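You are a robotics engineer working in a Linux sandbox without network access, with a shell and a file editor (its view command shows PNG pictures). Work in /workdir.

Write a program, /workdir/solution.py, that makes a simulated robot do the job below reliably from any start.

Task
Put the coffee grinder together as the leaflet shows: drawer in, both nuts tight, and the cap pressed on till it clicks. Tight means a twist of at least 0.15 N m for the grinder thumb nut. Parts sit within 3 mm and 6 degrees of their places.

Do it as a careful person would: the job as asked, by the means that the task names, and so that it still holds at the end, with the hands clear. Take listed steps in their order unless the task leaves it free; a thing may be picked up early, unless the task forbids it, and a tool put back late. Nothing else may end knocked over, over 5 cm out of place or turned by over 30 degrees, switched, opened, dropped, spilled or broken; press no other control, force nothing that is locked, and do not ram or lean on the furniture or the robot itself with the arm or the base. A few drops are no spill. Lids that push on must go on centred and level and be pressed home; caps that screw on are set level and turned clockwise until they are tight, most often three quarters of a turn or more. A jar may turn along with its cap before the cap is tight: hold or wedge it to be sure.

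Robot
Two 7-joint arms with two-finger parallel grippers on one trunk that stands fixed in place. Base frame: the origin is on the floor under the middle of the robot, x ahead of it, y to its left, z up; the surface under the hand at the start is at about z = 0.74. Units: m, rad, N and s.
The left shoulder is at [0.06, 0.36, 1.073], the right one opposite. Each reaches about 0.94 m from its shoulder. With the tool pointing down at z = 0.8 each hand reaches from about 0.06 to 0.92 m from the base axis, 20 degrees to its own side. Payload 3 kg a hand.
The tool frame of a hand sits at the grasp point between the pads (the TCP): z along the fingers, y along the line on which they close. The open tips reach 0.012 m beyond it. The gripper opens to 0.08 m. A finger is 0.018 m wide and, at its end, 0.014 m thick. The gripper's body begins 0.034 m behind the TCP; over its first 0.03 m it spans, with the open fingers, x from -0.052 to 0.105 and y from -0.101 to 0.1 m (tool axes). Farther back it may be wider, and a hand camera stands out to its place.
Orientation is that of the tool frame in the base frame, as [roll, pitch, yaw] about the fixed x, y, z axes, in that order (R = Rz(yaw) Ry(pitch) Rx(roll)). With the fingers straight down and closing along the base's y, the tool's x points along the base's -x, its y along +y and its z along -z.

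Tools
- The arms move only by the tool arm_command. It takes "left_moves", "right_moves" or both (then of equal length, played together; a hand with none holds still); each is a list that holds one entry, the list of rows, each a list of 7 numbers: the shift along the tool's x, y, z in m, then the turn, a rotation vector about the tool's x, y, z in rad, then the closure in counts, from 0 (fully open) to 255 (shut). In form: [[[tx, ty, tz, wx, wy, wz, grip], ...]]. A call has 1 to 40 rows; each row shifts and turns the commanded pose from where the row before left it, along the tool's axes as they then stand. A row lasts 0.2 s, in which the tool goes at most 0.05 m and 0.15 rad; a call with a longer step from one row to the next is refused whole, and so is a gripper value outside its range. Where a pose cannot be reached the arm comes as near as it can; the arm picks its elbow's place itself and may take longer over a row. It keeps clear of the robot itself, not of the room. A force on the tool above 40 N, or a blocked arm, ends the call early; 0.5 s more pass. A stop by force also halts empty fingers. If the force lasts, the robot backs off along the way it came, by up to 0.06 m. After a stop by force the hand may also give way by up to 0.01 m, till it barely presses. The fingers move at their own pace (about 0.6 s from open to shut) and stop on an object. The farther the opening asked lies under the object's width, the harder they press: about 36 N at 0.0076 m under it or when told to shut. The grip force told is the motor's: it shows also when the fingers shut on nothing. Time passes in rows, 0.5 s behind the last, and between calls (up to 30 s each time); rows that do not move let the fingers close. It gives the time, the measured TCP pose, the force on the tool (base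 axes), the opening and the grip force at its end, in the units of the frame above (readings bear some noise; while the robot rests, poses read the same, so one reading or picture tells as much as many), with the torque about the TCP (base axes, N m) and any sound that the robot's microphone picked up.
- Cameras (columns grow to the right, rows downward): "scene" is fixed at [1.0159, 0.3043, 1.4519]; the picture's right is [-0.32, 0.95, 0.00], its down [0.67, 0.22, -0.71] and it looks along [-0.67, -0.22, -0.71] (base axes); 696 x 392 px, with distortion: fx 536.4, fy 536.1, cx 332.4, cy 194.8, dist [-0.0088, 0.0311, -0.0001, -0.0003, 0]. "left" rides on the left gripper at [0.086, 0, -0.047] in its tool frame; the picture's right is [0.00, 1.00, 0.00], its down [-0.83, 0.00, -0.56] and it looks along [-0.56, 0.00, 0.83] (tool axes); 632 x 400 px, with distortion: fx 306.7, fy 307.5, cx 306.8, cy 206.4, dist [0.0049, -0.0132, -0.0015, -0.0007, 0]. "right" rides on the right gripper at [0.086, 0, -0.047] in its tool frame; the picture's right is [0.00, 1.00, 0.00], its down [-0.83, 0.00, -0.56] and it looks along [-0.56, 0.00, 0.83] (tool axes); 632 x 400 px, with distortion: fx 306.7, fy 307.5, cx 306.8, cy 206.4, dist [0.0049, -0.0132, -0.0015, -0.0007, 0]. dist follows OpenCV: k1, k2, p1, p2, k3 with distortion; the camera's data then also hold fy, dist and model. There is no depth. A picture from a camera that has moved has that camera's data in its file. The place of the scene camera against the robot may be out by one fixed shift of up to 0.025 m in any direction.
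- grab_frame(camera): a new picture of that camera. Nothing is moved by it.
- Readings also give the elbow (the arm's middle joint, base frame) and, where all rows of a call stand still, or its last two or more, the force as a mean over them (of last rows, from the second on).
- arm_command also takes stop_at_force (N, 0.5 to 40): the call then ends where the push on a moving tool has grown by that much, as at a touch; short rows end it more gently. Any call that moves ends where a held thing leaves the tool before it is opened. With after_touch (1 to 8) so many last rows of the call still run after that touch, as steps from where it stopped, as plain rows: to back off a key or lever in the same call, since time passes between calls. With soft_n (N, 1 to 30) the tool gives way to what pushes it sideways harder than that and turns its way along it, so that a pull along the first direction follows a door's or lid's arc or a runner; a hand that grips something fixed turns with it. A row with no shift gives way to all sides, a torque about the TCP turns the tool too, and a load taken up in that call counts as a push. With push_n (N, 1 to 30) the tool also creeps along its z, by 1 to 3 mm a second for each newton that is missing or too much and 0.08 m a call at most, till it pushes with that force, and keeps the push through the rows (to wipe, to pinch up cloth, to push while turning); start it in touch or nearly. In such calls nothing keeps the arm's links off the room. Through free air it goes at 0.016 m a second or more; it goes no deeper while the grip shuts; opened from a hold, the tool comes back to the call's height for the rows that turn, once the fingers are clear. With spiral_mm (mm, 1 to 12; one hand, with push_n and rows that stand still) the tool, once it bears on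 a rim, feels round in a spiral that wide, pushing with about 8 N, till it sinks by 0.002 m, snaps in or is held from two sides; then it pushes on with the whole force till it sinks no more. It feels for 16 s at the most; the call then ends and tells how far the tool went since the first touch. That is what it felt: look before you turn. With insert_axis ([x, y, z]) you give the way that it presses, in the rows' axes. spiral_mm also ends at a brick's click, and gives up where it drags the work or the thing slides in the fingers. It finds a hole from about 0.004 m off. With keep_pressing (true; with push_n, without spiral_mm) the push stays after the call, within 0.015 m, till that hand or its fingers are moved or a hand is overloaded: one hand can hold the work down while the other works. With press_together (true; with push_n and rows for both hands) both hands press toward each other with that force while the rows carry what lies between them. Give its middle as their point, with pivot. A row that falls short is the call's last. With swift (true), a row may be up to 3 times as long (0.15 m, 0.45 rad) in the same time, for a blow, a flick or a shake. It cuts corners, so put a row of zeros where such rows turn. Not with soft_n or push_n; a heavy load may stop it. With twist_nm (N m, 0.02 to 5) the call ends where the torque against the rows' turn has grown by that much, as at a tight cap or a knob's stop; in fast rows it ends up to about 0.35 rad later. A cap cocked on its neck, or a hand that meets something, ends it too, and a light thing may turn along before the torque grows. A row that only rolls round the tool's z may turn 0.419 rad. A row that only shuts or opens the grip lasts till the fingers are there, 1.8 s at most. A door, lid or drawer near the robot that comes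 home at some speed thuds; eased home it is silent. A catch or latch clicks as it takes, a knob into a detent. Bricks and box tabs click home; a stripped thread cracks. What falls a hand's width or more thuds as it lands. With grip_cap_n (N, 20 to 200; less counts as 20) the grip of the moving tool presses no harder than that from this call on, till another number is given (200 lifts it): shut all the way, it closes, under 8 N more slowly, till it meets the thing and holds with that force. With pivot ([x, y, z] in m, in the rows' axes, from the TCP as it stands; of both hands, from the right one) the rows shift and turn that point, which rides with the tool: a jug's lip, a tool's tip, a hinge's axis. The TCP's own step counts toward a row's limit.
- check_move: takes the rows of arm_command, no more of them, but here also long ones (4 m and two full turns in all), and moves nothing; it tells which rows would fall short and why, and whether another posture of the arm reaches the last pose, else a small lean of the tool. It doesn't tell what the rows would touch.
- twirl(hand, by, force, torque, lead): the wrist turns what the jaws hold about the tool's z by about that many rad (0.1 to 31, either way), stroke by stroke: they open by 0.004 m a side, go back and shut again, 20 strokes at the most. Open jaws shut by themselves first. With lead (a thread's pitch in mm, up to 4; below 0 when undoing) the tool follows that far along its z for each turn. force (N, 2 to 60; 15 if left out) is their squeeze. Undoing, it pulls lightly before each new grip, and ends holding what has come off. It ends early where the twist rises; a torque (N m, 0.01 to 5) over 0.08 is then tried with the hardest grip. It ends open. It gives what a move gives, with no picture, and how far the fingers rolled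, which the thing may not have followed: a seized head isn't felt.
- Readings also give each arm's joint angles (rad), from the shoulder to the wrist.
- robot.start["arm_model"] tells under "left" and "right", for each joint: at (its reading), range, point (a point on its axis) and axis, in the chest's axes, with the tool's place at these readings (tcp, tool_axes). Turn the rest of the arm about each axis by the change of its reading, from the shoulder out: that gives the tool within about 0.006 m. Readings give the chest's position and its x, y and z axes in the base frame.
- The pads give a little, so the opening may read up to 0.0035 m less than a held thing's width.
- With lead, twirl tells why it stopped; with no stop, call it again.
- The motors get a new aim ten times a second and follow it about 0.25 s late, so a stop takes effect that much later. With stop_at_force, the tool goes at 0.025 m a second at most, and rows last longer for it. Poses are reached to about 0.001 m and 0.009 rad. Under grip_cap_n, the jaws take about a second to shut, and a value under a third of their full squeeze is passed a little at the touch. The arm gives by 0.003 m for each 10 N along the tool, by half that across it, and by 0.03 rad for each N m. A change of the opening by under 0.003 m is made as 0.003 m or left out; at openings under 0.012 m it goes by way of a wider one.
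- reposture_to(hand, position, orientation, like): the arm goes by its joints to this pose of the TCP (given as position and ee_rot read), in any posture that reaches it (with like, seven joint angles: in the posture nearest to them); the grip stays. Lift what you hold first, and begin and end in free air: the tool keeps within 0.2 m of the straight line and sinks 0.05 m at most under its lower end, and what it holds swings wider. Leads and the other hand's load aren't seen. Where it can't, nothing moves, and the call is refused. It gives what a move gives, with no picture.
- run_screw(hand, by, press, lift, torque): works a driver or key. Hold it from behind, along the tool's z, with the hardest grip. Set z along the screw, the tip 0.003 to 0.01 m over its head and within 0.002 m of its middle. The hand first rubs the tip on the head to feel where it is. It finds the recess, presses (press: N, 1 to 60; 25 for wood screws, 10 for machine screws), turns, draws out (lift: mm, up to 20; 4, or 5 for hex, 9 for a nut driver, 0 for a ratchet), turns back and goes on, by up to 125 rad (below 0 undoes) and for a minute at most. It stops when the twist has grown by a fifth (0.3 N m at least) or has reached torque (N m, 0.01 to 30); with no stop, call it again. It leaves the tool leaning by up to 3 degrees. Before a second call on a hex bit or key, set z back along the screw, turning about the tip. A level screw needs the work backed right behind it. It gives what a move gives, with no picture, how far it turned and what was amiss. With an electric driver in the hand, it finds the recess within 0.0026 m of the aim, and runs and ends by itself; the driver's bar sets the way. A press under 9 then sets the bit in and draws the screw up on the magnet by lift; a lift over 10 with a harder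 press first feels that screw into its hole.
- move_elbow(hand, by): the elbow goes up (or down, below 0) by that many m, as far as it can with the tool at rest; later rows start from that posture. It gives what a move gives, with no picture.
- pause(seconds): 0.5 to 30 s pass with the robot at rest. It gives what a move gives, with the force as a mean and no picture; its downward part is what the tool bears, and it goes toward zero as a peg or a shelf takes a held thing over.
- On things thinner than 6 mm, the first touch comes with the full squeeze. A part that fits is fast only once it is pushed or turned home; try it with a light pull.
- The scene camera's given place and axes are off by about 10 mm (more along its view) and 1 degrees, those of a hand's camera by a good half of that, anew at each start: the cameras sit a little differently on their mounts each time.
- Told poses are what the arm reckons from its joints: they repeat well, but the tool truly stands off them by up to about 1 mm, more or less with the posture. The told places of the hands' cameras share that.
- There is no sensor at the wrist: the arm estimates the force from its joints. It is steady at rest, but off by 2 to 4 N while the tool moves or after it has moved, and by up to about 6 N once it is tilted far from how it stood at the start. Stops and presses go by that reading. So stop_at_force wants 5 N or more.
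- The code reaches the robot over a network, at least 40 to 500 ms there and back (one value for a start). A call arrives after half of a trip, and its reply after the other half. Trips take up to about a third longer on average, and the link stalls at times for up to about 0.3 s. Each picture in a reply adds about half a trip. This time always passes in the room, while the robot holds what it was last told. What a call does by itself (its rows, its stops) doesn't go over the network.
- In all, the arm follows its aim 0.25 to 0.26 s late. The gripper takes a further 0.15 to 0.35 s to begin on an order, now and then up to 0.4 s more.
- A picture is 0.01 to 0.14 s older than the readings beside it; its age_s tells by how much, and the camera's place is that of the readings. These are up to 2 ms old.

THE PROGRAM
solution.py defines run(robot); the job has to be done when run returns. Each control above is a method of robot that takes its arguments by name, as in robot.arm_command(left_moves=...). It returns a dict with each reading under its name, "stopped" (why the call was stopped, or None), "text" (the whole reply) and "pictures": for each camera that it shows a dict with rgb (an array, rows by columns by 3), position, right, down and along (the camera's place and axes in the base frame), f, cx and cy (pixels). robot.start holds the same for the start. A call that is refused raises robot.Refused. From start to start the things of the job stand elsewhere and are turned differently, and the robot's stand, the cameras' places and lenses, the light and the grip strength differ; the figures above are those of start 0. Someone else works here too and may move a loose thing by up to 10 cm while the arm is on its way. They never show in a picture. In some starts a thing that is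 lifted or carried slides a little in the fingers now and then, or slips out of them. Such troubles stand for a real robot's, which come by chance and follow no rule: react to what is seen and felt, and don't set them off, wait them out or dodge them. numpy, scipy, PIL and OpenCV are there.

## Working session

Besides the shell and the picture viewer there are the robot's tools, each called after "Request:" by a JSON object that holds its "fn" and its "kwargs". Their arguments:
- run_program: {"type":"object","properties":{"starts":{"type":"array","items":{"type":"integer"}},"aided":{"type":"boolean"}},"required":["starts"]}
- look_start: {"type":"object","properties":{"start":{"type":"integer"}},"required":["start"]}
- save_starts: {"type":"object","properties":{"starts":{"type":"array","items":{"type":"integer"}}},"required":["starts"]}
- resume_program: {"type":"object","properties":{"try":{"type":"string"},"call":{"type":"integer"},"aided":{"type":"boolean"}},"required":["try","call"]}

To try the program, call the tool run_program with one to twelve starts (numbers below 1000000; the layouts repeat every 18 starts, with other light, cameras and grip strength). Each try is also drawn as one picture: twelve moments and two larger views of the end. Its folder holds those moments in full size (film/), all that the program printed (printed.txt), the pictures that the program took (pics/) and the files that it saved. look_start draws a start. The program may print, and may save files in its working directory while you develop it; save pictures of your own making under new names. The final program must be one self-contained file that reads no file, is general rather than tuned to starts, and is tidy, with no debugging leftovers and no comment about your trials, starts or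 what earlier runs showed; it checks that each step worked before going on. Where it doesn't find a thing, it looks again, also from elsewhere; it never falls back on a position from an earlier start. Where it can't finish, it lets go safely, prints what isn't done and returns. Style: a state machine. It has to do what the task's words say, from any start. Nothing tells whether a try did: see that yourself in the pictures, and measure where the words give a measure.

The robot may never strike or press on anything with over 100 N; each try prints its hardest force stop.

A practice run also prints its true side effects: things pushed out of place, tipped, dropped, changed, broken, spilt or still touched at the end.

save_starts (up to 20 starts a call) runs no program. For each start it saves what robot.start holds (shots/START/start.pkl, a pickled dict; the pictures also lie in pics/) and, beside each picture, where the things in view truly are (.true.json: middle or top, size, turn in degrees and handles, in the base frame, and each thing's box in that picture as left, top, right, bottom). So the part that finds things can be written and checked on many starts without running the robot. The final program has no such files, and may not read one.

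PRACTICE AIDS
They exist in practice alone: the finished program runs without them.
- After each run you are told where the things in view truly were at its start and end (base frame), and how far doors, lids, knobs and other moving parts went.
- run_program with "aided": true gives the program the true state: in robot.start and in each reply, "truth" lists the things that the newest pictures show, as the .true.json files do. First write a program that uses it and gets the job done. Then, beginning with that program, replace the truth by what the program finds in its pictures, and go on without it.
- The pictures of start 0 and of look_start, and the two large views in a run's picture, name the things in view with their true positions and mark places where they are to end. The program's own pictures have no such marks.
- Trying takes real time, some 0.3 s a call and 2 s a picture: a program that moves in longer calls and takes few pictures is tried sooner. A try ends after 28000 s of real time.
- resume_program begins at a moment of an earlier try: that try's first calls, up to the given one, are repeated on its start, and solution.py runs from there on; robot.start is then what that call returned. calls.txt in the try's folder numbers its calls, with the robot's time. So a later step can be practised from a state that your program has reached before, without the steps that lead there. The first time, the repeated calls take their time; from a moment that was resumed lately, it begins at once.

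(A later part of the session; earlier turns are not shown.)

```bash
cd /workdir; cat src/f_plan.py
```

```text
# ---------------------------------------------------------------------------------------------
# Choosing grasps and places
# ---------------------------------------------------------------------------------------------

@dataclass(frozen=True)
class Grip:
    """How a kind of part is held (mm, degrees)."""
    width: float
    spots: tuple            # where the pads' middle may lie, in the part's frame
    lowest: float           # the fingertips stay above this height of the part
    headings: tuple = (0,)  # 0: the fingers close along the part's y; 90: along its x
    tilts: tuple = (0, 15, 30, 42)
    drops: tuple = (0,)     # heights above its seat at which it may be let go
    leans: tuple = (0,)     # sideways leans of the hand, which then holds the part by two edges
    skew: float = 0         # the closing fingers swing the part round by so much, either way

    def opening(self, room):
        return float(np.clip((self.width + room + 0.4 * self.skew) * MM, 0.02, FULL_GAP))

    def swings(self):
        spot = np.array(self.spots[0]) * MM
        return [pose_of(spot, (0, 0, np.radians(skew))) @ pose_of(-spot)
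                for skew in {self.skew, -self.skew}]

    def grasps(self, middle):
        """Tool poses in the part's frame, each with a cost for how far it is from upright."""
        angles = map(np.radians, (self.leans, self.tilts, self.headings))
        for lean, tilt, heading, (x, y, z) in itertools.product(*angles, self.spots):
            tips = (12 - PAD_MIDDLE) * np.cos(tilt) + 9 * abs(np.sin(tilt))
            pads = tool_pose(np.array([x, y, max(z, self.lowest + tips)]) * MM, heading, tilt)
            leaning = pose_of(middle, (lean, 0, 0)) @ pose_of(-middle)
            grasp = leaning @ pads @ pose_of((0, 0, -PAD_MIDDLE * MM))
            yield grasp, max(tilt, -5 * tilt) + 5 * abs(lean)


GRIPS = {
    'case': Grip(39.5, ((0, -40, 68), (0, 41, 68)), 62, (0, 180), (0, 12)),
    'drawer': Grip(55, ((0, 12, 27), (0, 20, 27)), 19, (90, 270)),
    'ring': Grip(39.6, ((0, 0, 19),), 13.5, drops=(0, 4)),
    'spindle': Grip(7.8, ((0, 0, 80),), 60),
    'hopper': Grip(74, ((0, 0, 35.5),), 20, tilts=(30, 36, 42, 48), drops=(0, 4, 8)),
    'bridge': Grip(20, ((0, 0, 6), (19, 0, 6), (-19, 0, 6)), 0, tilts=(0, 18), drops=(0, 8, 11),
                   leans=(0, 7, -7, 19, -19)),
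    'nut': Grip(23, ((0, 0, 10),), 3),
    'spacer': Grip(18, ((0, 0, 12),), 3),
    'crank': Grip(18.6, ((0, 0, 11.5),), 5.5, tuple(range(0, 360, 30)), (0, 20, 36)),
    'cap': Grip(18, ((0, 0, 8),), 1.5),
}
# For moves on the table there are further grips, to get a part away from beside something tall.
TABLE_GRIPS = {kind: [replace(grip, tilts=tuple({0, 15, -12, -16, -20, *grip.tilts}), drops=(0,))]
               for kind, grip in GRIPS.items()}
TABLE_GRIPS['drawer'].append(Grip(7.6, ((0, -3.8, 34),), 28, (0, 180), (0,)))
MOVE_COST = 5               # of a move that is no step of the leaflet
CAMERA = np.array([0.086, 0, -0.047])
PAD_MIDDLE = 6      # mm beyond the TCP
HOVER = 0.05        # m above a grasp or a seat, from where the camera takes aim
DRAWER_LIFT = 1.5 * MM      # the drawer goes in this far above the floor of its opening
DRAWER_OUT = 90 * MM        # and sets out from this far before its seat
LANE = grid(spread(-0.033, 0.033, 0.006), spread(-0.119, -0.015, 0.006), [0]).reshape(-1, 3)
PUSH_ROOM = 10 * MM         # the fingers that push it home come down this far before its knob


def drawer_stop(grasp):
    """How far before its seat the drawer has to be let go, for the fingers to clear the case."""
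    return grasp[1, 3] + 20 * MM


def likenesses(shape):
    """The turns about its own z that leave a shape as it is."""
    return np.array([level((0, 0, 0), yaw)
                     for yaw in np.arange(0, 2 * np.pi - 0.01, shape.period or np.radians(7.5))])


def cloud_of(solids, step):
    return np.vstack([solid.surface(step) for solid in solids])


@functools.cache
def finger_cloud(gap):
    return cloud_of(finger_boxes(gap), 4 * MM)


def carried(tools, points):
    """Points of the tool frame, for each of several tool poses."""
    columns = np.c_[points, np.ones(len(points))].T.astype(np.float32)
    return (tools[:, :3].astype(np.float32) @ columns).transpose(0, 2, 1)


HAND_CLOUD = np.vstack([cloud_of(HAND_SOLIDS[:4], 5 * MM), cloud_of(HAND_SOLIDS[4:], 12 * MM)])
# Balls that cover the forearm, which bows out beside the wrist: how far each lies along it and
# aside of it, and its radius.
LINK_BALLS = np.array([(0.15, 0, 0.065), (0.3, 0, 0.065), (0.45, 0.01, 0.065), (0.6, 0.06, 0.045),
                       (0.72, 0.075, 0.04), (0.85, 0.08, 0.045), (1, 0.08, 0.06), (1, 0, 0.07)])
UNDERSIDE = unit(grid(spread(-1, 1, 0.5), spread(-1, 1, 0.5), [-1, -0.25]).reshape(-1, 3))
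MARGIN_COSTS = ((12 * MM, 0.4), (6 * MM, 0.8), (3 * MM, 1.8), (1.5 * MM, np.inf))


def link_centres(arm, joints):
    """The centres of LINK_BALLS for rows of joint angles."""
    _, pivots, axes = arm.forward(joints)
    along, aside, _ = LINK_BALLS.T[..., None]
    return pivots[:, 3:4] * (1 - along) + pivots[:, 4:5] * along - arm.side * axes[:, 5:6] * aside


def hand_costs(tools, gaps, for_fingers, for_hand):
    """The cost of each tool pose by how narrowly the hand clears things; inf where it doesn't."""
    fingers = np.vstack([finger_cloud(gap) for gap in gaps])

    def clear(tools, margin, thinning=1):
        tips, hand = carried(tools, fingers[::thinning]), carried(tools, HAND_CLOUD[::thinning])
        return ((tips[..., 2] > for_fingers.under(tips, margin) + 0.3 * MM).all(1)
                & (hand[..., 2] > for_hand.under(hand, margin) + margin).all(1))

    costs = np.where(clear(tools, 1.5 * MM, 13), 0, np.inf)
    tight = np.flatnonzero(costs == 0)
    for margin, cost in MARGIN_COSTS:
        tight = tight[~clear(tools[tight], margin)]
        costs[tight] += cost
    sight = carried(tools, np.linspace(CAMERA, (0, 0, 0), 16)[:-3])
    sight[..., 2] += HOVER * np.linspace(1, 0, 16)[:-3]
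    return costs + 3 * (sight[..., 2] < for_fingers.under(sight, 3 * MM)).any(1)


def corner_costs(arm, tools, porches, relief):
    """The further costs of tool poses beside the other arm's base, with the slanting ways out."""
    ways = np.linspace(raised(tools, 0.02), porches, 8).reshape(-1, 4, 4)
    costs = hand_costs(ways, (0.04,), relief, relief).reshape(8, -1).max(0)
    outline = cloud_of([HAND_SOLIDS[0], *HAND_SOLIDS[3:]], 12 * MM)
    gaps = norm(carried(tools, outline)[..., :2] - arm.neighbour).min(1)
    possible = (gaps > 0.1) & (tools[:, 2, 3] < TABLE + 0.05)
    return np.where(possible, costs + 3 + 100 * np.maximum(0.115 - gaps, 0), np.inf)


def arm_costs(arm, tools, relief):
    """The cost of each tool pose by how easily the arm reaches it and the way up from it."""
    above = arm.porches(tools)
    above[:, 2, 3] = np.maximum(tools[:, 2, 3] + HOVER, TABLE + 0.22)
    joints, room = arm.solve(np.concatenate([tools, above]))
    centres = link_centres(arm, joints)
    links = centres[:, :, None] + LINK_BALLS[:, 2, None, None] * UNDERSIDE
    room[(links[..., 2] < relief.under(links, 15 * MM) + 0.01).any((1, 2))] = -1
    berths = norm(centres[..., :2] - arm.neighbour).min(1).reshape(2, -1)
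    room = np.where((berths[0] > 0.14) & (berths[1] > 0.28), room.reshape(2, -1).min(0), -1)
    costs = 3 * np.maximum(0.55 - room, 0) + 0.04 * abs(joints[:len(tools), 6] + 0.8)
    cramped = (room > 0.12) & (above[:, 1, 3] != tools[:, 1, 3])
    if cramped.any():
        costs[cramped] += corner_costs(arm, tools[cramped], above[cramped], relief)
    for tool in arm.shunned:
        costs += 2 * ((norm(tools[:, :2, 3] - tool[:2, 3]) < 0.15)
                      & (abs(wrap(heading_of(tools) - heading_of(tool))) < 0.4))
    return np.where(room > 0.12, costs, np.inf)


def stance_costs(tools, gaps, arms, relief, for_hand=None):
    """The costs of an array of tool poses, for each arm. The first of the arms is preferred."""
    flat = tools.reshape(-1, 4, 4)
    costs = np.tile(hand_costs(flat, gaps, relief, for_hand or relief), (len(arms), 1))
    clear = np.isfinite(costs[0])
    for rank, arm in enumerate(arms if clear.any() else ()):
        costs[rank, clear] += arm_costs(arm, flat[clear], relief) + 0.4 * rank
    return costs.reshape(len(arms), *tools.shape[:-2])


@dataclass
class Plan:
    """How one part is taken from where it is to where it goes."""
    name: str
    arm: Arm
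    grip: Grip
    grasp: np.ndarray       # the tool in the part's frame
    pick_turn: np.ndarray   # which likeness of the part is meant where it stands,
    put_turn: np.ndarray    # and which where it goes
    drop: float
    cost: float


class Handling:
    """The ways to handle one thing with one grip, among the other things."""

    def __init__(self, name, things, ground, arms, grip):
        self.name, self.arms, self.grip = name, arms, grip
        self.body = things[name]
        self.others = ground.plus([body for other, body in things.items() if other != name])
        self.put_turns = likenesses(self.body.shape)
        self.turns = np.vstack([self.put_turns @ swing for swing in grip.swings()])
        self.grasps, self.slants = map(np.array, zip(*grip.grasps(self.body.shape.middle)))

    def costs(self, poses, turns, room, for_hand=None):
        """The costs of holding it at these poses, turned so: by arm, pose, grasp and turn."""
        tools = np.reshape(poses, (-1, 1, 1, 4, 4)) @ turns @ self.grasps[:, None]
        gaps = self.grip.opening(room), self.grip.width * MM
        costs = stance_costs(tools, gaps, self.arms, self.others, for_hand)
        return costs + self.slants[:, None] / 2

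    def picks(self, poses=None):
        return self.costs(self.body.pose if poses is None else poses, self.turns, 14)

    def puts(self, goal):
        """The costs of letting it go at the goal: by arm, drop, grasp and likeness."""
        drops = np.array(self.grip.drops)
        poses = [raised(goal, drop * MM) for drop in drops]
        there = self.others.plus([Body(self.body.shape, goal)])
        return self.costs(poses, self.put_turns, 8, there) + 0.08 * drops[:, None, None]

    def rightings(self, goal):
        """The costs of setting it, a fallen part, down at the goal so that it comes to its next
        rest. It may be let go some degrees short of that, to settle by itself."""
        shape = self.body.shape
        yaws, shorts = grid(np.radians(np.arange(0, 360, 20)), (0, 6, 12, 18)).reshape(-1, 2).T
        self.put_turns = np.array([level((0, 0, 0), yaw) @ shape.turned(0, short - shape.tip)
                                   for yaw, short in zip(yaws, shorts)])
        return self.costs(goal, self.put_turns, 8) + 0.15 * shorts

    def slides(self, seat):
        """The costs of sliding it, a drawer, toward its seat and pushing it home."""
        ways = [[seat @ pose_of((0, -out, DRAWER_LIFT)) @ grasp
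                 for out in (DRAWER_OUT, drawer_stop(grasp))] for grasp in self.grasps]
        gaps = self.grip.opening(8), self.grip.width * MM
        costs = stance_costs(np.array(ways), gaps, self.arms, self.others).mean(2) + self.slants / 2
        blocked = (self.others.under(place(seat, LANE), 6 * MM).max() > TABLE + 6 * MM
                   or np.isinf(plan_push(seat, 0.045, self.others, self.arms)[0]))
        return costs[:, None, :, None] + (np.inf if blocked else 0)

    def plan(self, puts):
        """The best plan to take it from where it is to one of these puts, or None."""
        picks = self.picks() if np.isfinite(puts.min()) else puts[:, :1]
        costs = picks.min(3) + puts.min(3)
        arm, drop, grasp = np.unravel_index(costs.argmin(), costs.shape)
        if np.isinf(costs.min()):
            return None
        pick_turn = self.turns[picks[arm, 0, grasp].argmin()]
        put_turn = self.put_turns[puts[arm, drop, grasp].argmin()]
        return Plan(self.name, self.arms[arm], self.grip, self.grasps[grasp], pick_turn, put_turn,
                    self.grip.drops[drop] * MM, costs.min())


def plan_push(seat, out, relief, arms):
    """How shut fingers push the drawer in from so far out: the cost, the arm and the tool's pose
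    in the drawer's frame."""
    pushes = np.array([tool_pose((0, -0.036, 0.022), *np.radians(angles))
                       for angles in ((90, 0), (270, 0), (270, 15), (270, 30), (90, -15))])
    stages = np.array([seat @ pose_of((0, y, 0)) @ pushes for y in (-out - PUSH_ROOM, 0)])
    costs = stance_costs(stages, (0,), arms, relief).mean(1)
    which, push = np.unravel_index(costs.argmin(), costs.shape)
    return costs.min(), arms[which], pushes[push]


def seating(step, things, ground, arms):
    """The handling of a step's part, and the costs of its puts at its seat."""
    kind, case = kind_of(step.name), things['case']
    seat = level(case.position, yaw_of(case.pose)) @ step.pose
    grip = GRIPS[kind]
    if kind in ('nut', 'cap'):      # these are turned or pressed along the tool's axis
        grip = replace(grip, tilts=(0,))
    handling = Handling(step.name, things, ground, arms, grip)
    return handling, handling.slides(seat) if kind == 'drawer' else handling.puts(seat)


def table_handlings(name, things, ground, arms):
    shape, grips = things[name].shape, TABLE_GRIPS[kind_of(name)]
    if isinstance(shape, Fallen):
        tilts = (*range(-35, -10, 3), 0, 20, *range(35, 75, 3))
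        across = Grip(shape.width, shape.spots[:1], 1.5, (0, 180), tilts)
        grips = [across, replace(across, tilts=(0, 20, 40), leans=(10, -10, 20, -20))]
        length = shape.solids[0].corners[:, 1].max() / MM
        if shape.period and length < 30:    # a short one can be taken by its ends, too
            middle = place(shape.lie, np.array([0, 0, length / 2]) * MM) / MM + (0, 0, 3)
            grips.append(Grip(length, (tuple(middle),), 1.5, (90, 270), (-12, 0, 20, 40)))
        grips += [replace(across, spots=(spot,), tilts=(-12, 0, 20, 40), leans=leans, skew=skew)
                  for skew, leans in ((0, (0, 15, -15)), (20, (0,)), (40, (0,)), (55, (0,)))
                  for spot in shape.spots if shape.width + 0.4 * skew < 66]
    return [Handling(name, things, ground, arms, grip) for grip in grips]


def plan_table_move(name, things, ground, goal, arms):
    """A plan to stand a thing elsewhere on the table, with the first grip that serves, or None."""
    plans = (way.plan(way.puts(goal)) for way in table_handlings(name, things, ground, arms))
    return next(filter(None, plans), None)


def room_on_table(scene, bodies):
    """On the relief's grid, the distance to the table's edge, its clutter or one of the bodies."""
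    free = scene.ground.plus(bodies).heights < TABLE + MM
    free &= cv2.erode(scene.table, disc(6 * MM)) > 0
    return cv2.distanceTransform(free.astype(np.uint8), cv2.DIST_L2, 5) * Relief.CELL


def free_places(shape, room, arms):
    """Poses at which a shape has room on the table, spot by spot, the most promising first."""
    spots = Relief.points()[::8, ::8][room[::8, ::8] > 0.02]
    centred = np.array([level((0, 0, 0), yaw) @ pose_of(-shape.middle * [1, 1, 0])
                        for yaw in np.arange(0, shape.period - 0.01, np.pi / 6)] or [np.eye(4)])
    outlines = carried(centred, shape.cloud[::1 + len(shape.cloud) // 150])
    gaps = room[Relief.cells(spots[:, None, None] + outlines)].min(2)
    far = np.sort([norm(spots[:, :2] - arm.shoulder[:2]) for arm in arms], 0)
    costs = 30 * np.maximum(0.06 - gaps.max(1), 0) + far[1] + 10 * np.maximum(far[0] - 0.68, 0)
    costs[(gaps.max(1) < 0.012) | (far[0] > 0.8)] = np.inf
    while np.isfinite(costs.min(initial=np.inf)):
        best = costs.argmin()
        yield np.array([shifted(pose, spots[best]) for pose in centred[gaps[best] >= 0.012]])
        costs[norm(spots - spots[best]) < 0.04] = np.inf


def plan_aside(then, puts, now, later, scene, arms):
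    """Where to stand a part, from among things as they are now, so that it can then be taken to
    one of these puts among things as they will be later. Returns the cost of both moves and that
    goal, or None."""
    ways = table_handlings(then.name, now, scene.ground, arms)
    firsts = [(way, way.picks().min(3)) for way in ways]
    firsts = [(way, picks) for way, picks in firsts if np.isfinite(picks.min())]
    if not firsts or np.isinf(puts.min()):
        return None
    others = [body for things in (now, later) for name, body in things.items() if name != then.name]
    if not scene.fitted:
        lane = later['case'].pose @ STEPS[0].pose @ pose_of((0, -DRAWER_OUT, 0))
        others.append(Body(SHAPES['drawer'], lane))
    found = []
    places = free_places(then.body.shape, room_on_table(scene, others), arms)
    for poses in itertools.islice(places, 40):
        costs = (then.picks(poses).min(3) + puts.min((1, 3))[:, None]).min((0, 2))
        poses, costs = poses[np.isfinite(costs)], costs[np.isfinite(costs)]
        if len(poses):
            moves = [(picks + way.costs(poses, way.put_turns, 14).min(3)).min((0, 2))
                     for way, picks in firsts]
            costs += MOVE_COST + np.min(moves, 0)
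            if np.isfinite(costs.min()):
                found.append((costs.min(), poses[costs.argmin()]))
        if len(found) == 4:
            break
    return min(found, key=lambda item: item[0], default=None)


def plan_onward(way, puts, goal, scene, arms):
    """The first move that brings a part on toward one of these puts: there at once, to a better
    place first, or that of a neighbour out of its way. Returns the plan and its goal on the table."""
    things, ground = scene.things, scene.ground
    plan = way.plan(puts)
    if plan:
        return plan, goal
    name, aside = way.name, plan_aside(way, puts, things, things, scene, arms)
    berth = Body(Shape([tube(None, 90, 1, 2)], 0), way.body.pose)
    for step in () if aside else STEPS[len(scene.fitted):]:
        rest = {other: body for other, body in things.items() if other != step.name}
        if (step.name in things and way.name in rest
                and norm(things[step.name].middle - way.body.middle) < 0.13
                and any(np.isfinite(handling.picks().min())
                        for handling in table_handlings(way.name, rest, ground, arms))):
            name, later = step.name, {**things, 'berth': berth}
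            aside = plan_aside(*seating(step, things, ground, arms), things, later, scene, arms)
            if aside:
                break
    if not aside:
        return None, None
    return plan_table_move(name, things, ground, aside[1], arms), aside[1]


def plan_righting(name, scene, arms):
    """The next move that brings a fallen part back toward upright, and its goal on the table."""
    way = table_handlings(name, scene.things, scene.ground, arms)[0]
    circle = Shape([hole(way.body.shape.radius / MM, 0)], 0)
    places = free_places(circle, room_on_table(scene, scene.bodies(name)), arms)
    choices = [(way.rightings(goal), goal) for goal, in itertools.islice(places, 8)]
    if not choices:
        return None, None
    picks = way.picks().min(3)
    puts, goal = min(choices, key=lambda choice: (
        (picks + choice[0].min(3)).min(), np.isinf(choice[0].min(3)).sum()))
    return plan_onward(way, puts, goal, scene, arms)


def plan_unpropping(name, scene, arms):
    """A plan to stand a leaning thing on the bare table, and its goal there."""
    places = free_places(scene.things[name].shape, room_on_table(scene, scene.bodies()), arms)
    for poses in itertools.islice(places, 6):
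        for goal in poses:
            plan = plan_table_move(name, scene.things, scene.ground, goal, arms)
            if plan:
                return plan, goal
    return None, None


def case_gaps(points, lane):
    """How far points, given in the case's frame, lie from the case or from the drawer's lane."""
    x, y = abs(points[..., 0]), points[..., 1]
    gaps = np.maximum(x - 0.064, abs(y) - 0.064)
    return np.minimum(gaps, np.maximum(x - 0.033, abs(y + 0.118) - 0.057)) if lane else gaps


def case_places(scene, arms):
    """Poses for the case, the most promising first, each with the parts that are in its way."""
    case, others = scene.case, {name: b for name, b in scene.things.items() if name != 'case'}
    room = room_on_table(scene, [])
    spots = Relief.points()[::8, ::8][room[::8, ::8] > 0.07]
    spots = np.vstack([case.position * [1, 1, 0] + TABLE * UP, spots])
    far = np.sort([norm(spots[:, :2] - arm.shoulder[:2]) for arm in arms], 0)
    reachable = (far[0] > 0.33) & (far[0] < 0.72)
    spots, far = spots[reachable], far[1, reachable]
    outline = SHAPES['case'].solids[2].surface(8 * MM)
    places = []
    for turn in np.radians(np.arange(-180, 180, 15)):
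        turned = level((0, 0, 0), yaw_of(case.pose) + turn)
        costs = 2 * norm(spots - case.position) + 8 * np.maximum(far - 0.70, 0) + 0.1 * abs(turn)
        costs[room[Relief.cells(spots[:, None] + place(turned, outline))].min(1) < 7 * MM] = np.inf
        lanes = spots[:, None] + place(turned @ STEPS[0].pose, LANE)
        costs[scene.ground.under(lanes, 6 * MM).max(1) > TABLE + 6 * MM] = np.inf
        crowds = {}
        for name, body in others.items():
            points = (body.cloud[::1 + len(body.cloud) // 60] - spots[:, None]) @ turned[:3, :3]
            gaps = case_gaps(points, lane=name != 'drawer').min(1)
            crowds[name] = gaps < 9 * MM
            costs += 10 * np.clip(0.045 - case_gaps(points, lane=False).min(1), 0, 0.036)
            costs[crowds[name]] += np.inf if name in ('block', 'spindle', 'rest', 'bridge') else 1.2
        for i in np.flatnonzero(np.isfinite(costs)):
            crowd = [name for name in crowds if crowds[name][i]]
            places.append((costs[i], shifted(turned, spots[i]), crowd))
    chosen = []
    for _, pose, crowd in sorted(places, key=lambda item: item[0]):
        changes = (inverse(other) @ pose for other in chosen)
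        if all(norm(change[:3, 3]) > 0.05 or abs(yaw_of(change)) > 0.6 for change in changes):
            chosen.append(pose)
            yield pose, crowd


def rehearse(scene, case_pose, crowd, arms, limit):
    """The cost of the whole job with the case at this pose (inf from the limit on), and the moves
    on the table that come first, each a name and a goal."""
    now, total, moves = dict(scene.things), 0, []
    later = {name: body for name, body in now.items() if name not in crowd}
    if case_pose is not scene.case.pose:
        later['case'] = Body(SHAPES['case'], case_pose)
        plan = plan_table_move('case', now, scene.ground, case_pose, arms)
        total, moves = MOVE_COST + plan.cost if plan else np.inf, [('case', case_pose)]
    for step in STEPS:
        if step.name not in now:
            continue
        if total + MOVE_COST * len(set(crowd) - set(later)) >= limit:
            return np.inf, []
        body = now[step.name]
        later[step.name] = body
        way, puts = seating(step, later, scene.ground, arms)
        plan = None if step.name in crowd else way.plan(puts)
        first = None if plan or not moves else plan_aside(way, puts, now, later, scene, arms)
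        if plan:
            total += plan.cost
        elif first:
            total += first[0]
            moves.insert(-1, (step.name, first[1]))
            now[step.name] = Body(body.shape, first[1])
        elif step.name in crowd:
            total = np.inf
        else:
            hopeless = np.inf if step.name == 'drawer' else 50
            total += (plan_aside(way, puts, later, later, scene, arms) or [hopeless])[0]
        note('foresee', step.name, plan, total)
        later[step.name] = Body(body.shape, case_pose @ step.pose)
    return total, moves


def plan_workplace(scene, arms):
    """The moves that make room for the job: parts out of the way, then the case to a good place."""
    best, moves = np.inf, []
    places = itertools.chain([(scene.case.pose, [])], case_places(scene, arms))
    for count, (pose, crowd) in enumerate(itertools.islice(places, 60)):
        cost, agenda = rehearse(scene, pose, crowd, arms, best)
        note('place', pose, crowd, cost, [name for name, _ in agenda])
        if cost < best:
            best, moves = cost, agenda
        if best < 22 + 0.6 * count:
            break
    return moves
```

```bash
cd /workdir; sed -n 1,340p src/g_job.py
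```

```text
# ---------------------------------------------------------------------------------------------
# The job
# ---------------------------------------------------------------------------------------------

# Survey pictures: the camera's x and y (m), the tool's heading and tilt (degrees).
SURVEY = {
    'right': ((0.30, -0.24, 0, 20), (0.45, 0.05, -50, 15), (0.55, -0.05, 90, 15),
              (0.76, -0.12, 150, 10)),
    'left': ((0.42, 0.2, -90, 15), (0.42, -0.12, -90, 20), (0.66, 0.14, -90, 15),
             (0.70, 0.0, -150, 10), (0.59, 0.02, 0, 10), (0.36, -0.15, 10, 15), (0.33, 0.08, 0, 20)),
}
SURVEY_HEIGHT = TABLE + 0.31
IN_HAND = leeway((0.6, 0.4, 0.15), (0.1, 0.5, 0.1))
# Ways in which a part may have slid in the fingers: down (mm), and round between them (degrees).
SLIDES = ((2.5, 0), (5, 0), (8, 0), (0, 6), (0, -6), (0, 12), (0, -12), (3, 8), (3, -8))
# Some can also turn about another of their own axes there (degrees).
SWIVELS = {'crank': (0, 0, 5), 'bridge': (4, 0, 0)}
ON_SEAT = leeway((0.4, 0.4, 2), (1, 1.5, 3))
IN_SLOT = leeway((0.4, 3, 0.3), (0.2, 0.2, 0.5))
AS_GUIDE = leeway((1, 1, 0.15), (0.6, 0.6, 2))
TOUCH = 6               # N
CAP_PRESS = 34          # N
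TIGHT = 0.15            # N m
PITCH = 1 * MM
THREAD = 5.95 * MM      # a nut runs down this far before it begins to bear
TWIST_STEP = 0.18       # rad
TWISTS = 8              # the wrist's torque is noisy, and is taken as a mean over so many steps
CORNER = 0.15 * MM      # the jaws part by more than this as they slip over a corner of the knurl
PATIENCE = 12           # mishaps borne in one step
NOT_HOME = 'it is not home yet'


def fit_in_hand(part, view, scenery, swivel):
    """Fits a held part to the view, trying the ways in which it may have slid if it matches ill."""
    pads, start = view.tool @ pose_of((0, 0, PAD_MIDDLE * MM)), part.pose
    refine([part], [view], scenery, IN_HAND, (1.5, 1, 0.7), pads)
    fits = [(merit(part, [view], scenery), part.pose)]
    doubt = leeway((0.6, 0.4, 1), (0.1, 2, 0.1) + 0.6 * swivel)
    slides = itertools.product(((0, 0), *SLIDES), (0, 1, -1) if swivel.any() else (0,))
    for (sunk, swung), side in slides if fits[0][0] < 0.85 else ():
        swing = pads @ pose_of(turn=(0, np.radians(swung), 0)) @ inverse(pads)
        part.pose = raised(swing @ start @ pose_of(turn=np.radians(side * swivel)), -sunk * MM)
        refine([part], [view], scenery, doubt, (2.5, 1.5, 1, 0.7), pads)
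        turned = norm(turn_of(inverse(start) @ part.pose))
        fits.append((merit(part, [view], scenery) - 0.06 - 0.7 * turned, part.pose))
    _, part.pose = best_of(fits)


class Job:
    """The state machine. Each state is a method that returns the next state, or None at the end."""

    def __init__(self, robot):
        self.arms = [Arm(robot, 'left'), Arm(robot, 'right')]
        self.arm = None         # the arm at work; the other one is parked
        self.scene = None
        self.plan = None
        self.origin = None      # where the held part was taken from
        self.goal = None        # where it is to stand on the table, if it is not bound for its seat
        self.hold = None        # its pose in the tool frame
        self.retries = 0        # how often it was offered to its seat in vain
        self.agenda = None      # moves on the table that come first; None till they are planned
        self.on_seat = False    # this step's part was let go at its seat
        self.fast = False       # and, if a nut or the cap, has come tight or clicked
        self.slack = 0.0        # how far a nut has yet to run down
        self.idle_twists = []   # what the wrist reads there while nothing resists it
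        self.mishaps = []       # of this step

    def run(self, state=None):
        state = state or self.survey
        while state is not None:
            note('state', state.__name__, self)
            try:
                state = state()
            except Trouble as trouble:
                state = self.setback(str(trouble), self.recover)

    def setback(self, reason, remedy):
        """Tells of a mishap, and returns the state that deals with it as long as patience lasts."""
        print(f'{self.step.name}: {reason}')
        self.mishaps.append(reason)
        return remedy if len(self.mishaps) <= PATIENCE else self.give_up

    @property
    def done(self):
        return self.scene.fitted if self.scene else []

    @property
    def step(self):
        return STEPS[min(len(self.done), len(STEPS) - 1)]

    @property
    def kind(self):
        return kind_of(self.plan.name)

    @property
    def part(self):
        return self.scene.things[self.plan.name]

    # -- moving -------------------------------------------------------------------------------

    def unhindered(self, stopped):
        if stopped:
            raise Trouble(f'the move was stopped: {stopped}')

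    def go(self, poses):
        """A move that nothing should get in the way of."""
        self.unhindered(self.arm.follow(poses))

    def use(self, arm):
        """Parks the other arm and makes this one the arm at work."""
        if arm is not self.arm:
            if self.arm is not None:
                self.park()
            self.arm = arm

    def park(self):
        self.travel(tool_pose((0.35, self.arm.side * 0.62, 1.2), self.arm.side * 0.6))

    def travel(self, goal):
        """Takes the tool up, over everything on the way, and down to the goal."""
        arm = self.arm
        arm.raise_elbow()
        start = arm.aim
        ends = arm.porches(np.array([start, goal]))
        if not np.allclose(ends[1], goal):
            next(other for other in self.arms if other is not arm).square_shoulder()
        way = np.array([ends[0], *arm.swing(*ends)])
        height = SURVEY_HEIGHT
        if self.scene is not None:
            points, held = np.vstack([HAND_CLOUD, finger_cloud(FULL_GAP), finger_cloud(0.03)]), []
            if self.hold is not None:
                points = np.vstack([points, place(self.hold, self.part.shape.cloud)])
                held = [self.plan.name]
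            points = carried(way, points)
            lacking = self.scene.relief(*held).under(points, 12 * MM) + 0.02 - points[..., 2]
            height = (way[:, 2, 3] + lacking.max(1)).max()
        ends = [raised(pose, max(height - pose[2, 3], 0)) for pose in ends]
        step = 0.015 if self.hold is not None and self.kind == 'case' else 0.045
        stages = [start, *[ends[0]] * 2, *arm.swing(*ends), ends[1], goal]
        self.go([p for a, b in zip(stages, stages[1:]) for p in straight(a, b, step, 3.2 * step)])

    def feel(self, goal, step=4 * MM, force=TOUCH):
        """Moves to the goal till it touches something; returns how far short of it it ends."""
        arm = self.arm
        way = unit(goal[:3, 3] - arm.aim[:3, 3])
        offset = arm.aim[:3, 3] - arm.tool[:3, 3]
        stopped = arm.follow(straight(arm.aim, goal, step), stop_at_force=force)
        short = (goal[:3, 3] - offset - arm.tool[:3, 3]) @ way
        note('feel', short, stopped, arm)
        return short

    def rise(self, height):
        return self.feel(raised(self.arm.aim, height), 5 * MM, 8)

    def height(self):
        """How high the held part's foot is above the case's (mm)."""
        return ((self.arm.tool @ self.hold)[2, 3] - self.scene.case.position[2]) / MM

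    def enter(self, goal, mouth, guide):
        """Takes the held part down to the goal, past the mouth of its guide. If it stands on the
        rim, it is pushed a little harder, and then feels for the hole in a spiral."""
        arm, scene = self.arm, self.scene
        for force in (TOUCH, 1.5 * TOUCH):
            self.feel(goal, 1.5 * MM, force)
            note('entered', self.height())
            if self.height() < mouth - 2.5:
                return
        down = [float(value) for value in -arm.aim[2, :3]]
        arm.follow([arm.aim] * 2, push_n=7, spiral_mm=3, insert_axis=down)
        arm.aim = arm.tool
        note('grope', self.height())
        if self.height() > mouth - 2.5:
            raise Trouble(f'the {self.kind} does not go on to its guide')
        dragged = (arm.tool @ self.hold - self.seat(guide))[:3, 3] * [1, 1, 0]
        if norm(dragged) > 2 * MM and not scene.track('case', [arm.look()]):
            scene.move('case', shifted(scene.case.pose, dragged))
        self.take_aim()

    def holds_part(self):
        return -4.5 * MM < self.arm.gap - self.plan.grip.width * MM < 2 * MM

    def check_hold(self):
        if not self.holds_part():
            raise Trouble(f'the {self.kind} is not in the fingers')

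    def let_go(self, room=8):
        self.arm.set_gap(self.plan.grip.opening(room))
        self.part.pose = self.arm.tool @ self.hold
        self.hold = None

    # -- looking ------------------------------------------------------------------------------

    def look_round(self, arm):
        self.use(arm)
        arm.ask_gap(FULL_GAP)
        aside = place(level((0, 0, 0), 2.4 * len(self.mishaps)), np.array([0.025, 0, 0]))
        views = []
        for x, y, heading, tilt in SURVEY[arm.name]:
            spot = (x, y, SURVEY_HEIGHT) + aside * bool(self.mishaps)
            pose = tool_pose(spot, *np.radians([heading, tilt]))
            self.travel(shifted(pose, -pose[:3, :3] @ CAMERA * [1, 1, 0]))
            views.append(arm.look())
        return views

    def facing(self, point, tool):
        """The tool pose, shifted on the level so that the camera sees the point past the hand's load."""
        slope = 0.5
        if self.hold is not None:
            x, _, z = (place(self.hold, self.part.shape.cloud) - CAMERA).T
            slope = np.clip((-x / z).min() / 2, 0.1, slope)
        ray, toward = tool[:3, :3] @ (-slope, 0, 1), point - place(tool, CAMERA)
        return shifted(tool, toward - ray * toward[2] / ray[2])

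    def look_at(self, point, height):
        """Pictures of a point from this high above the table, from two sides."""
        headings = np.radians(np.arange(0, 360, 20))
        poses = np.array([self.facing(point, tool_pose((TABLE + height) * UP, heading, 0.25))
                          for heading in headings])
        relief = self.scene.relief(*([] if self.hold is None else [self.plan.name]))
        costs = arm_costs(self.arm, poses, relief) + hand_costs(poses, (FULL_GAP,), relief, relief)
        views = []
        while len(views) < 2 and np.isfinite(costs.min()):
            self.travel(poses[costs.argmin()])
            views.append(self.arm.look())
            if self.hold is not None:
                views[-1].foreground.append(Body(self.part.shape, views[-1].tool @ self.hold))
            costs[abs(wrap(headings - headings[costs.argmin()])) < 1.5] = np.inf
        if not views:
            raise Trouble('there is no place to look from')
        return views

    def sight(self):
        """Takes a picture, and measures in it how the held part sits in the fingers."""
        self.check_hold()
        view, part, scenery = self.arm.look(), self.part, self.scene.bodies()
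        part.pose = view.tool @ self.hold
        fit_in_hand(part, view, scenery, np.array(SWIVELS.get(self.kind, (0, 0, 0))))
        hold = inverse(view.tool) @ part.pose
        note('held', self.plan.name, part, [view], merit(part, [view], scenery), inverse(self.hold) @ hold)
        self.hold = hold
        return view

    def take_aim(self, guide='case'):
        """Measures the held part, the case and the guide in one picture."""
        scene, views = self.scene, [self.sight()]
        if not scene.track('case', views):
            raise Trouble('the case is not where it was')
        if guide != 'case':
            score, pose = scene.fit(guide, views, scene.things[guide].pose, AS_GUIDE, (2, 1.2, 0.7))
            if score > 0.5:
                scene.move(guide, pose)

    def seat(self, guide='case'):
        """Where the part of this step belongs, lined up with the top of its guide."""
        case = self.scene.case
        seat = level(place(case.pose, self.step.pose[:3, 3]), yaw_of(case.pose))
        if guide != 'case':
            body = self.scene.things[guide]
            seat[:2, 3] = place(body.pose, body.shape.solids[0].corners[:, 1].max() * UP)[:2]
        return seat

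    def tool_for(self, pose):
        """The tool pose that brings the held part to this pose."""
        return pose @ self.plan.put_turn @ inverse(self.hold)

    def find_on_seat(self, views):
        """Fits this step's part at its seat or short of it; False if the views don't show it."""
        scene, step = self.scene, self.step
        self.part.pose = scene.case.pose @ step.resting
        if not scene.track('case', views):
            raise Trouble('the case is not where it was')
        way, doubt, most = (UP, ON_SEAT, 18) if step.mouths else (np.array([0, -1, 0]), IN_SLOT, 60)
        fits = []
        for short in range(0, most, 3):
            pose = scene.case.pose @ shifted(step.resting, short * MM * way)
            score, pose = scene.fit(step.name, views, pose, doubt, (2.5, 1.5, 0.8))
            fits.append((score - 0.005 * min(short, 15), pose))
        score, self.part.pose = best_of(fits)
        return score > CONVINCING

    def seated(self):
        """Whether this step's part was last seen as near to its place as it has to be."""
        off = inverse(self.scene.case.pose @ self.step.resting) @ self.part.pose
        note('check', self.step.name, self.fast, off)
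        turn = np.degrees(turn_of(off))
        return (norm(off[:3, 3]) < 2.8 * MM and norm(turn[:2]) < 6
                and (abs(turn[2]) < 4 or not self.part.shape.period))

    # -- states -------------------------------------------------------------------------------

    def survey(self):
        """Looks over the whole table with both hands' cameras."""
        if self.arm is None:
            for self.arm in self.arms[::-1]:
                self.go([raised(self.arm.aim, max(SURVEY_HEIGHT + 0.03 - self.arm.aim[2, 3], 0))])
        arms = self.arms[::-1] if self.scene is None else self.by_readiness()
        views = [view for arm in arms for view in self.look_round(arm)]
        if self.scene is None:
            self.scene = Scene(views)
        else:
            self.scene.take_stock(views)
        self.agenda = None
        return self.choose

    def by_readiness(self):
        return sorted(self.arms, key=lambda arm: arm is not self.arm)

    def choose(self):
        """Plans the next move: a fallen part set upright, one on the table that makes room, or
        this step's part to its seat."""
        scene, step, arms = self.scene, self.step, self.by_readiness()
        self.plan, self.goal, self.retries, self.on_seat, self.fast = None, None, 0, False, False
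        for name in ('case', step.name):
            if name not in scene.things:
                scene.strays.add(name)
                raise Trouble(f'the {name} was not found')
        fallen = [name for name, body in scene.things.items() if isinstance(body.shape, Fallen)]
        in_order = not fallen and not scene.case.leans
        if self.agenda is None and in_order:
            self.agenda = [] if self.done else plan_workplace(scene, arms)
        foreseen = bool(self.agenda) and in_order
        if foreseen:
            name, self.goal = self.agenda.pop(0)
            self.plan = plan_table_move(name, scene.things, scene.ground, self.goal, arms)
        elif scene.case.leans:
            self.plan, self.goal = plan_unpropping('case', scene, arms)
            self.retries = 1
        elif fallen:
            self.plan, self.goal = plan_righting(fallen[0], scene, arms)
        else:
            way, puts = seating(step, scene.things, scene.ground, arms)
            self.plan, self.goal = plan_onward(way, puts, None, scene, arms)
        if self.plan is None:
            raise Trouble('no way was found to make the next move')
        if self.goal is None or foreseen:
            return self.pick
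        return self.setback(f'the {self.kind} has to be set right on the table first', self.pick)
```

```bash
cd /workdir; sed -n 341,700p src/g_job.py
```

```text
    def pick(self):
        """Lines the open fingers up on the part by sight, grips it and lifts it."""
        plan, scene, arm = self.plan, self.scene, self.plan.arm
        self.use(arm)
        before, shape = self.part.pose, self.part.shape

        def standing():
            part = self.part
            if part.shape.period or part.leans:
                return part.settled @ plan.pick_turn
            return level(part.position, yaw_of(before)) @ plan.pick_turn

        arm.ask_gap(plan.grip.opening(14))
        self.travel(raised(standing() @ plan.grasp, HOVER))
        for _ in range(3):
            views, last = [arm.look()], self.part.position
            if not scene.find_near(plan.name, views, 0.03):
                raise Trouble(f'the {self.kind} is not where it was')
            note('shift', (self.part.position - last) * 1e3)
            change = inverse(before) @ self.part.pose
            if (self.part.shape is not shape or norm(change[:3, 3]) > 7 * MM
                    or shape.period and abs(yaw_of(change)) > 0.15):
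                self.agenda = None
                return self.setback(f'the {self.kind} lies otherwise than it did', self.choose)
            if norm(self.part.position - last) < 2 * MM:
                break
        grasp = standing() @ plan.grasp
        clear = self.part.cloud[:, 2].max() + 0.02 - grasp[2, 3]
        self.go([raised(grasp, np.clip(clear, 0.02, HOVER - 0.01))])
        if self.feel(grasp, 5 * MM) > 2 * MM:
            raise Trouble(f'the fingers met something on the way to the {self.kind}')
        views.append(arm.look())
        if not scene.track(plan.name, views):
            raise Trouble(f'the {self.kind} is not between the fingers')
        miss = (inverse(arm.aim) @ standing() @ plan.grasp)[:3, 3]
        note('miss', miss)
        if norm(miss) > 1.5 * MM:
            self.feel(standing() @ plan.grasp)
        arm.set_gap(0)
        self.origin = standing()
        self.hold = inverse(arm.look().tool) @ self.origin
        self.hold[1, 3] = inverse(plan.grasp)[1, 3]
        self.check_hold()
        self.go(straight(arm.aim, raised(arm.aim, 0.02), 0.007))
        return self.delivery()

    def delivery(self):
        if self.goal is not None:
            return self.set_down
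        return self.slide_in if self.kind == 'drawer' else self.insert

    def set_down(self):
        """Stands the held thing on the table."""
        self.travel(self.tool_for(raised(self.goal, 0.03)))
        self.sight()
        if self.feel(self.tool_for(raised(self.goal, 0.004)), 5 * MM) > 8 * MM:
            raise Trouble(f'something is in the way of the {self.kind}')
        self.feel(self.tool_for(raised(self.goal, -0.001)), 2 * MM)
        self.let_go()
        part = self.part
        part.pose = self.goal @ self.plan.put_turn
        if part.pose[2, 2] < 0.9:       # it had fallen, and has been tipped back
            pose = part.pose @ part.shape.lie
            part.shape, part.pose = SHAPES[self.kind], level((*pose[:2, 3], TABLE), yaw_of(pose))
        self.go([raised(self.arm.aim, HOVER)])
        if not self.scene.find_near(self.plan.name, [self.arm.look()], 0.03):
            raise Trouble(f'the {self.kind} is not where it was set down')
        return self.survey if self.retries else self.choose

    def slide_in(self):
        """Slides the drawer into the case, as far as the fingers can hold it."""
        def drawer_at(out, lift=DRAWER_LIFT):
            return self.tool_for(self.seat() @ pose_of((0, -out, lift)))

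        self.travel(self.facing(place(self.scene.case.pose, PLATE_TOP * MM * UP), drawer_at(0, 0.16)))
        self.take_aim()
        self.travel(drawer_at(DRAWER_OUT, 0.03))
        if self.feel(drawer_at(DRAWER_OUT), 5 * MM) > 2 * MM:
            raise Trouble('the drawer met something before the case')
        self.sight()
        self.feel(drawer_at(DRAWER_OUT - 3 * MM))
        if self.feel(drawer_at(drawer_stop(self.plan.grasp))) > 3 * MM:
            self.feel(drawer_at(DRAWER_OUT))
            raise Trouble('the drawer does not go into the case')
        self.let_go()
        self.on_seat = True
        self.go([raised(self.arm.aim, HOVER)])
        return self.push_drawer

    def push_drawer(self):
        """Pushes the drawer home by its knob, with shut fingers."""
        seat = self.seat()
        out = -place(inverse(seat), self.part.position)[1]
        cost, arm, push = plan_push(seat, out, self.scene.relief('drawer'), self.by_readiness())
        if not np.isfinite(cost):
            raise Trouble('there is no room to push the drawer')

        def fingers_at(out, height=0.0):
            return seat @ pose_of((0, -out, height)) @ push

        self.use(arm)
        arm.ask_gap(0)
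        self.travel(fingers_at(out + PUSH_ROOM, HOVER))
        if self.feel(fingers_at(out + PUSH_ROOM), 5 * MM) > 5 * MM:
            raise Trouble('the fingers met something before the drawer')
        self.feel(fingers_at(4 * MM))
        self.feel(fingers_at(-2 * MM), 1 * MM, 5)
        self.go([fingers_at(0.015), fingers_at(0.015, HOVER)])
        arm.set_gap(FULL_GAP)
        return self.check

    def insert(self):
        """Lowers the held part over or into each of its guides, and on to its seat."""
        step, scene = self.step, self.scene

        def part_at(height):
            return self.tool_for(raised(self.seat(guide), (height - step.seat[2]) * MM))

        mouth, guide = step.mouths[0]
        self.arm.heard = ''
        tallest = max(scene.things[name].cloud[:, 2].max() for name in ['case', *self.done])
        self.travel(part_at(max(mouth + 30, (tallest - TABLE) / MM + 12)))
        self.take_aim(guide)
        end = step.seat[2] + self.plan.drop / MM
        for mouth, guide in step.mouths:
            if self.height() < mouth - 3:
                continue
            if self.feel(part_at(mouth + 5), 5 * MM) > 2 * MM:
                raise Trouble(f'the {self.kind} met something above its seat')
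            self.take_aim('case' if guide == 'spindle' else guide)
            self.feel(part_at(mouth + 1.5), 2 * MM)
            self.enter(part_at(max(mouth - 6, end)), mouth, guide)
        if self.kind not in ('nut', 'cap'):
            self.feel(raised(self.arm.aim, (end - self.height()) * MM))
            if self.height() > end + 2:
                raise Trouble(f'the {self.kind} sticks above its seat')
        if self.kind == 'bridge':   # its play is taken up against the crank's pull on the spindle
            self.feel(shifted(self.arm.aim, -1.6 * MM * scene.case.pose[:3, 0]), 1 * MM)
        self.check_hold()
        self.let_go(6.5)
        self.on_seat = True
        if self.kind == 'nut':
            self.slack, self.idle_twists = THREAD, []
            return self.run_down
        if self.rise(0.03) > 0.01:
            raise Trouble(f'the fingers do not come clear of the {self.kind}')
        return self.press_cap if self.kind == 'cap' else self.check

    def press_cap(self):
        """Presses the cap home with shut fingers, listening for its click."""
        arm, relief = self.arm, self.scene.relief()
        top = place(self.part.pose, 16 * MM * UP) + 12 * MM * UP
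        tools = np.array([tool_pose(top, heading) for heading in np.radians(np.arange(0, 360, 15))])
        tool = tools[(arm_costs(arm, tools, relief) + hand_costs(
            raised(tools, 2 * MM), (0,), relief, relief)).argmin()]
        self.travel(raised(tool, 0.02))
        arm.set_gap(0)
        self.feel(raised(tool, -4 * MM), 2 * MM)
        self.feel(raised(arm.aim, -0.024), 1.5 * MM, CAP_PRESS)
        self.fast = 'snap' in arm.heard or 'click' in arm.heard
        note('pressed', self.fast, arm.heard)
        self.go([raised(arm.tool, 0.03)])
        arm.set_gap(GRIPS['cap'].opening(14))
        return self.check

    def wrist_round(self):
        """Tool poses on the seated nut, in clockwise order, through which the wrist can roll."""
        arm, point = self.arm, place(self.seat(), 16 * MM * UP)
        bearing = arm.polar(tool_pose(point))[0]
        rolls = np.arange(*arm.limits[6] + [0.4, -0.4], TWIST_STEP)[::-arm.side]
        tools = np.array([tool_pose(point, bearing + arm.side * roll) for roll in rolls])
        relief = self.scene.relief('case', self.plan.name, *self.done)
        costs = arm_costs(arm, tools, relief) + hand_costs(tools, (0.04,), relief, relief)
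        runs = np.flatnonzero(np.diff(np.r_[0, np.isfinite(costs), 0])).reshape(-1, 2)
        if not len(runs) or np.diff(runs).max() < 3:
            raise Trouble('there is no room to turn the nut')
        return tools[slice(*runs[np.diff(runs).argmax()])]

    def regrip(self, tool, gap):
        """Lets go of the nut and rolls back to this pose; the next move takes it at this gap."""
        arm = self.arm
        arm.ask_gap(GRIPS['nut'].opening(6.5))
        if norm(arm.tool[:3, 3] - tool[:3, 3]) > 6 * MM:
            self.travel(raised(tool, 0.03))
            if self.feel(tool) > 2 * MM:
                raise Trouble('the fingers met something on the way to the nut')
        else:
            self.unhindered(arm.roll(arm.side * (arm.polar(arm.aim)[2] - arm.polar(tool)[2])))
        self.idle_twists.append(arm.read('moment')[2])
        arm.aim = arm.tool
        self.go([tool])
        arm.ask_gap(gap)

    def run_down(self):
        """Spins the nut down its stud in long strokes, with a grip that slips before it harms."""
        arm, tools = self.arm, self.wrist_round()
        count = int(np.ceil(2 * np.pi * self.slack / PITCH / (TWIST_STEP * (len(tools) - 1))))
        advance = self.slack / max(count, 1)
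        for _ in range(count):
            self.regrip(raised(tools[0], self.slack), GRIPS['nut'].opening(-3))
            self.unhindered(arm.roll(2 * np.pi * advance / PITCH, 0.7 * advance))
            self.check_hold()
            self.slack -= advance
            self.idle_twists.append(arm.read('moment')[2])
            note('stroke', arm.tool[:3, 3] * 1e3, arm.read('wrist_force'), arm.read('moment') * 100, arm.read('grip_force'))
        return self.tighten

    def case_turned(self):
        """How far the case has gone round clockwise with the nut since it was last seen."""
        scene, stud, views = self.scene, self.seat(), [self.arm.look()]
        fits = []
        for turn in np.arange(4) * TWIST_STEP / 3:
            pose = stud @ level((0, 0, 0), -turn) @ inverse(self.step.pose)
            score, pose = scene.fit('case', views, pose, STANDING, (2.5, 1.5, 0.8))
            fits.append((score - 0.3 * turn, pose))
        score, pose = best_of(fits)
        turn = wrap(yaw_of(stud) - yaw_of(pose)) if score > CONVINCING else 0
        if turn > np.radians(2):
            scene.move('case', pose)
        return turn

    def tighten(self):
        """Twists the nut with the hardest grip, a little at a time and with the case in view, till
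        the wrist feels it bear, it takes the case along, or the knurl forces the jaws apart."""
        arm, tools = self.arm, self.wrist_round()
        count = min(TWISTS, len(tools) - 1)
        cameras = carried(tools, CAMERA[None])[count // 2:count // 2 - count, 0]
        start = tools[norm(cameras - self.scene.case.position).argmax()]
        twists, corners = [], 0
        while not self.fast and len(twists) < 4 * TWISTS:
            if len(twists) % count == 0:
                self.regrip(start, 0)
            gap = arm.gap
            self.unhindered(arm.roll(TWIST_STEP))
            self.check_hold()
            twists.append(arm.read('moment')[2] - np.mean(self.idle_twists))
            corners += arm.gap > gap + CORNER
            turned = self.case_turned()
            self.fast = (sum(twists[-TWISTS:]) > TWISTS * TIGHT or turned > np.radians(2)
                         or corners >= 3)
            note('twist', round(twists[-1], 2), round(np.degrees(turned), 1), corners, round(arm.gap * 1e3, 1), arm.read('grip_force'))
        arm.ask_gap(GRIPS['nut'].opening(14))
        self.go([arm.aim])
        self.rise(0.03)
        return self.check

    def check(self):
        """Makes sure by sight that this step's part sits where it belongs."""
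        scene, step, views = self.scene, self.step, [self.arm.look()]
        if not (self.find_on_seat(views) and self.seated()):
            views += self.look_at(place(self.seat(), self.part.shape.middle), 0.24)
            if not self.find_on_seat(views):
                self.on_seat = False
                scene.strays.add(step.name)
                raise Trouble('it is not at its seat')
        unproven = self.kind in ('nut', 'cap') and not self.fast
        if not self.seated() or unproven and self.mishaps.count(NOT_HOME) < 2:
            return self.setback(NOT_HOME, self.amend)
        if unproven:
            print(f'{step.name}: it sits at its seat, but gave no sign of being fast')
        self.part.pose = scene.case.pose @ step.resting
        scene.fitted.append(step.name)
        self.mishaps, self.on_seat = [], False
        for arm in self.arms:
            arm.shunned.clear()
        return self.choose if len(self.done) < len(STEPS) else self.finish

    def amend(self):
        """Goes at a part again that is at its seat but not home."""
        above = self.part.position[2] - self.seat()[2, 3]
        self.slack, self.fast = np.clip(above - PITCH, max(self.slack, 0), THREAD), False
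        ways = {'drawer': self.push_drawer, 'nut': self.run_down, 'cap': self.press_cap}
        return ways.get(self.kind, self.choose)

    def get_clear(self):
        """Lifts the hand straight up, with the part if it is still held and comes along."""
        if self.hold is not None and not self.holds_part():
            self.let_go(14)
            self.on_seat = self.goal is None and norm((self.part.pose - self.seat())[:2, 3]) < 0.04
            self.scene.strays.add(self.plan.name)
        elif self.hold is None and self.on_seat and self.holds_part():
            self.arm.set_gap(self.plan.grip.opening(8))
        if self.rise(0.05) > 0.02 and self.hold is not None:
            self.let_go()
            self.on_seat = self.goal is None
            self.rise(0.05)

    def recover(self):
        """Gets clear after a mishap and looks again before going on."""
        self.arm.shunned.append(self.arm.tool)
        self.get_clear()
        if self.hold is None and not self.on_seat:
            return self.survey
        if self.goal is not None:
            self.goal, self.plan.put_turn, self.retries = self.origin, np.eye(4), 1
            return self.set_down
        before = self.scene.case.pose
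        found = self.scene.find_near('case', self.look_at(self.scene.case.middle, 0.33), 0.11)
        if self.hold is None:
            self.on_seat = found
            return self.check if found else self.survey
        self.retries += 1
        if not found or self.retries > 2 or norm(self.scene.case.position - before[:3, 3]) > 0.01:
            self.goal, self.plan.put_turn = self.origin, np.eye(4)
        return self.delivery()

    def give_up(self):
        """Puts back what is held, takes the hands clear and tells what is left undone."""
        print('Not done:', ', '.join(step.name for step in STEPS[len(self.done):]))
        with contextlib.suppress(Trouble):
            self.get_clear()
            if self.hold is not None:
                self.goal, self.plan.put_turn = self.origin, np.eye(4)
                self.set_down()
        if self.hold is not None:
            with contextlib.suppress(Trouble):
                self.feel(raised(self.arm.aim, TABLE - self.arm.aim[2, 3]), 5 * MM)
                self.let_go()
        return self.finish

    def finish(self):
        with contextlib.suppress(Trouble):
            self.park()


def run(robot):
    Job(robot).run()
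```

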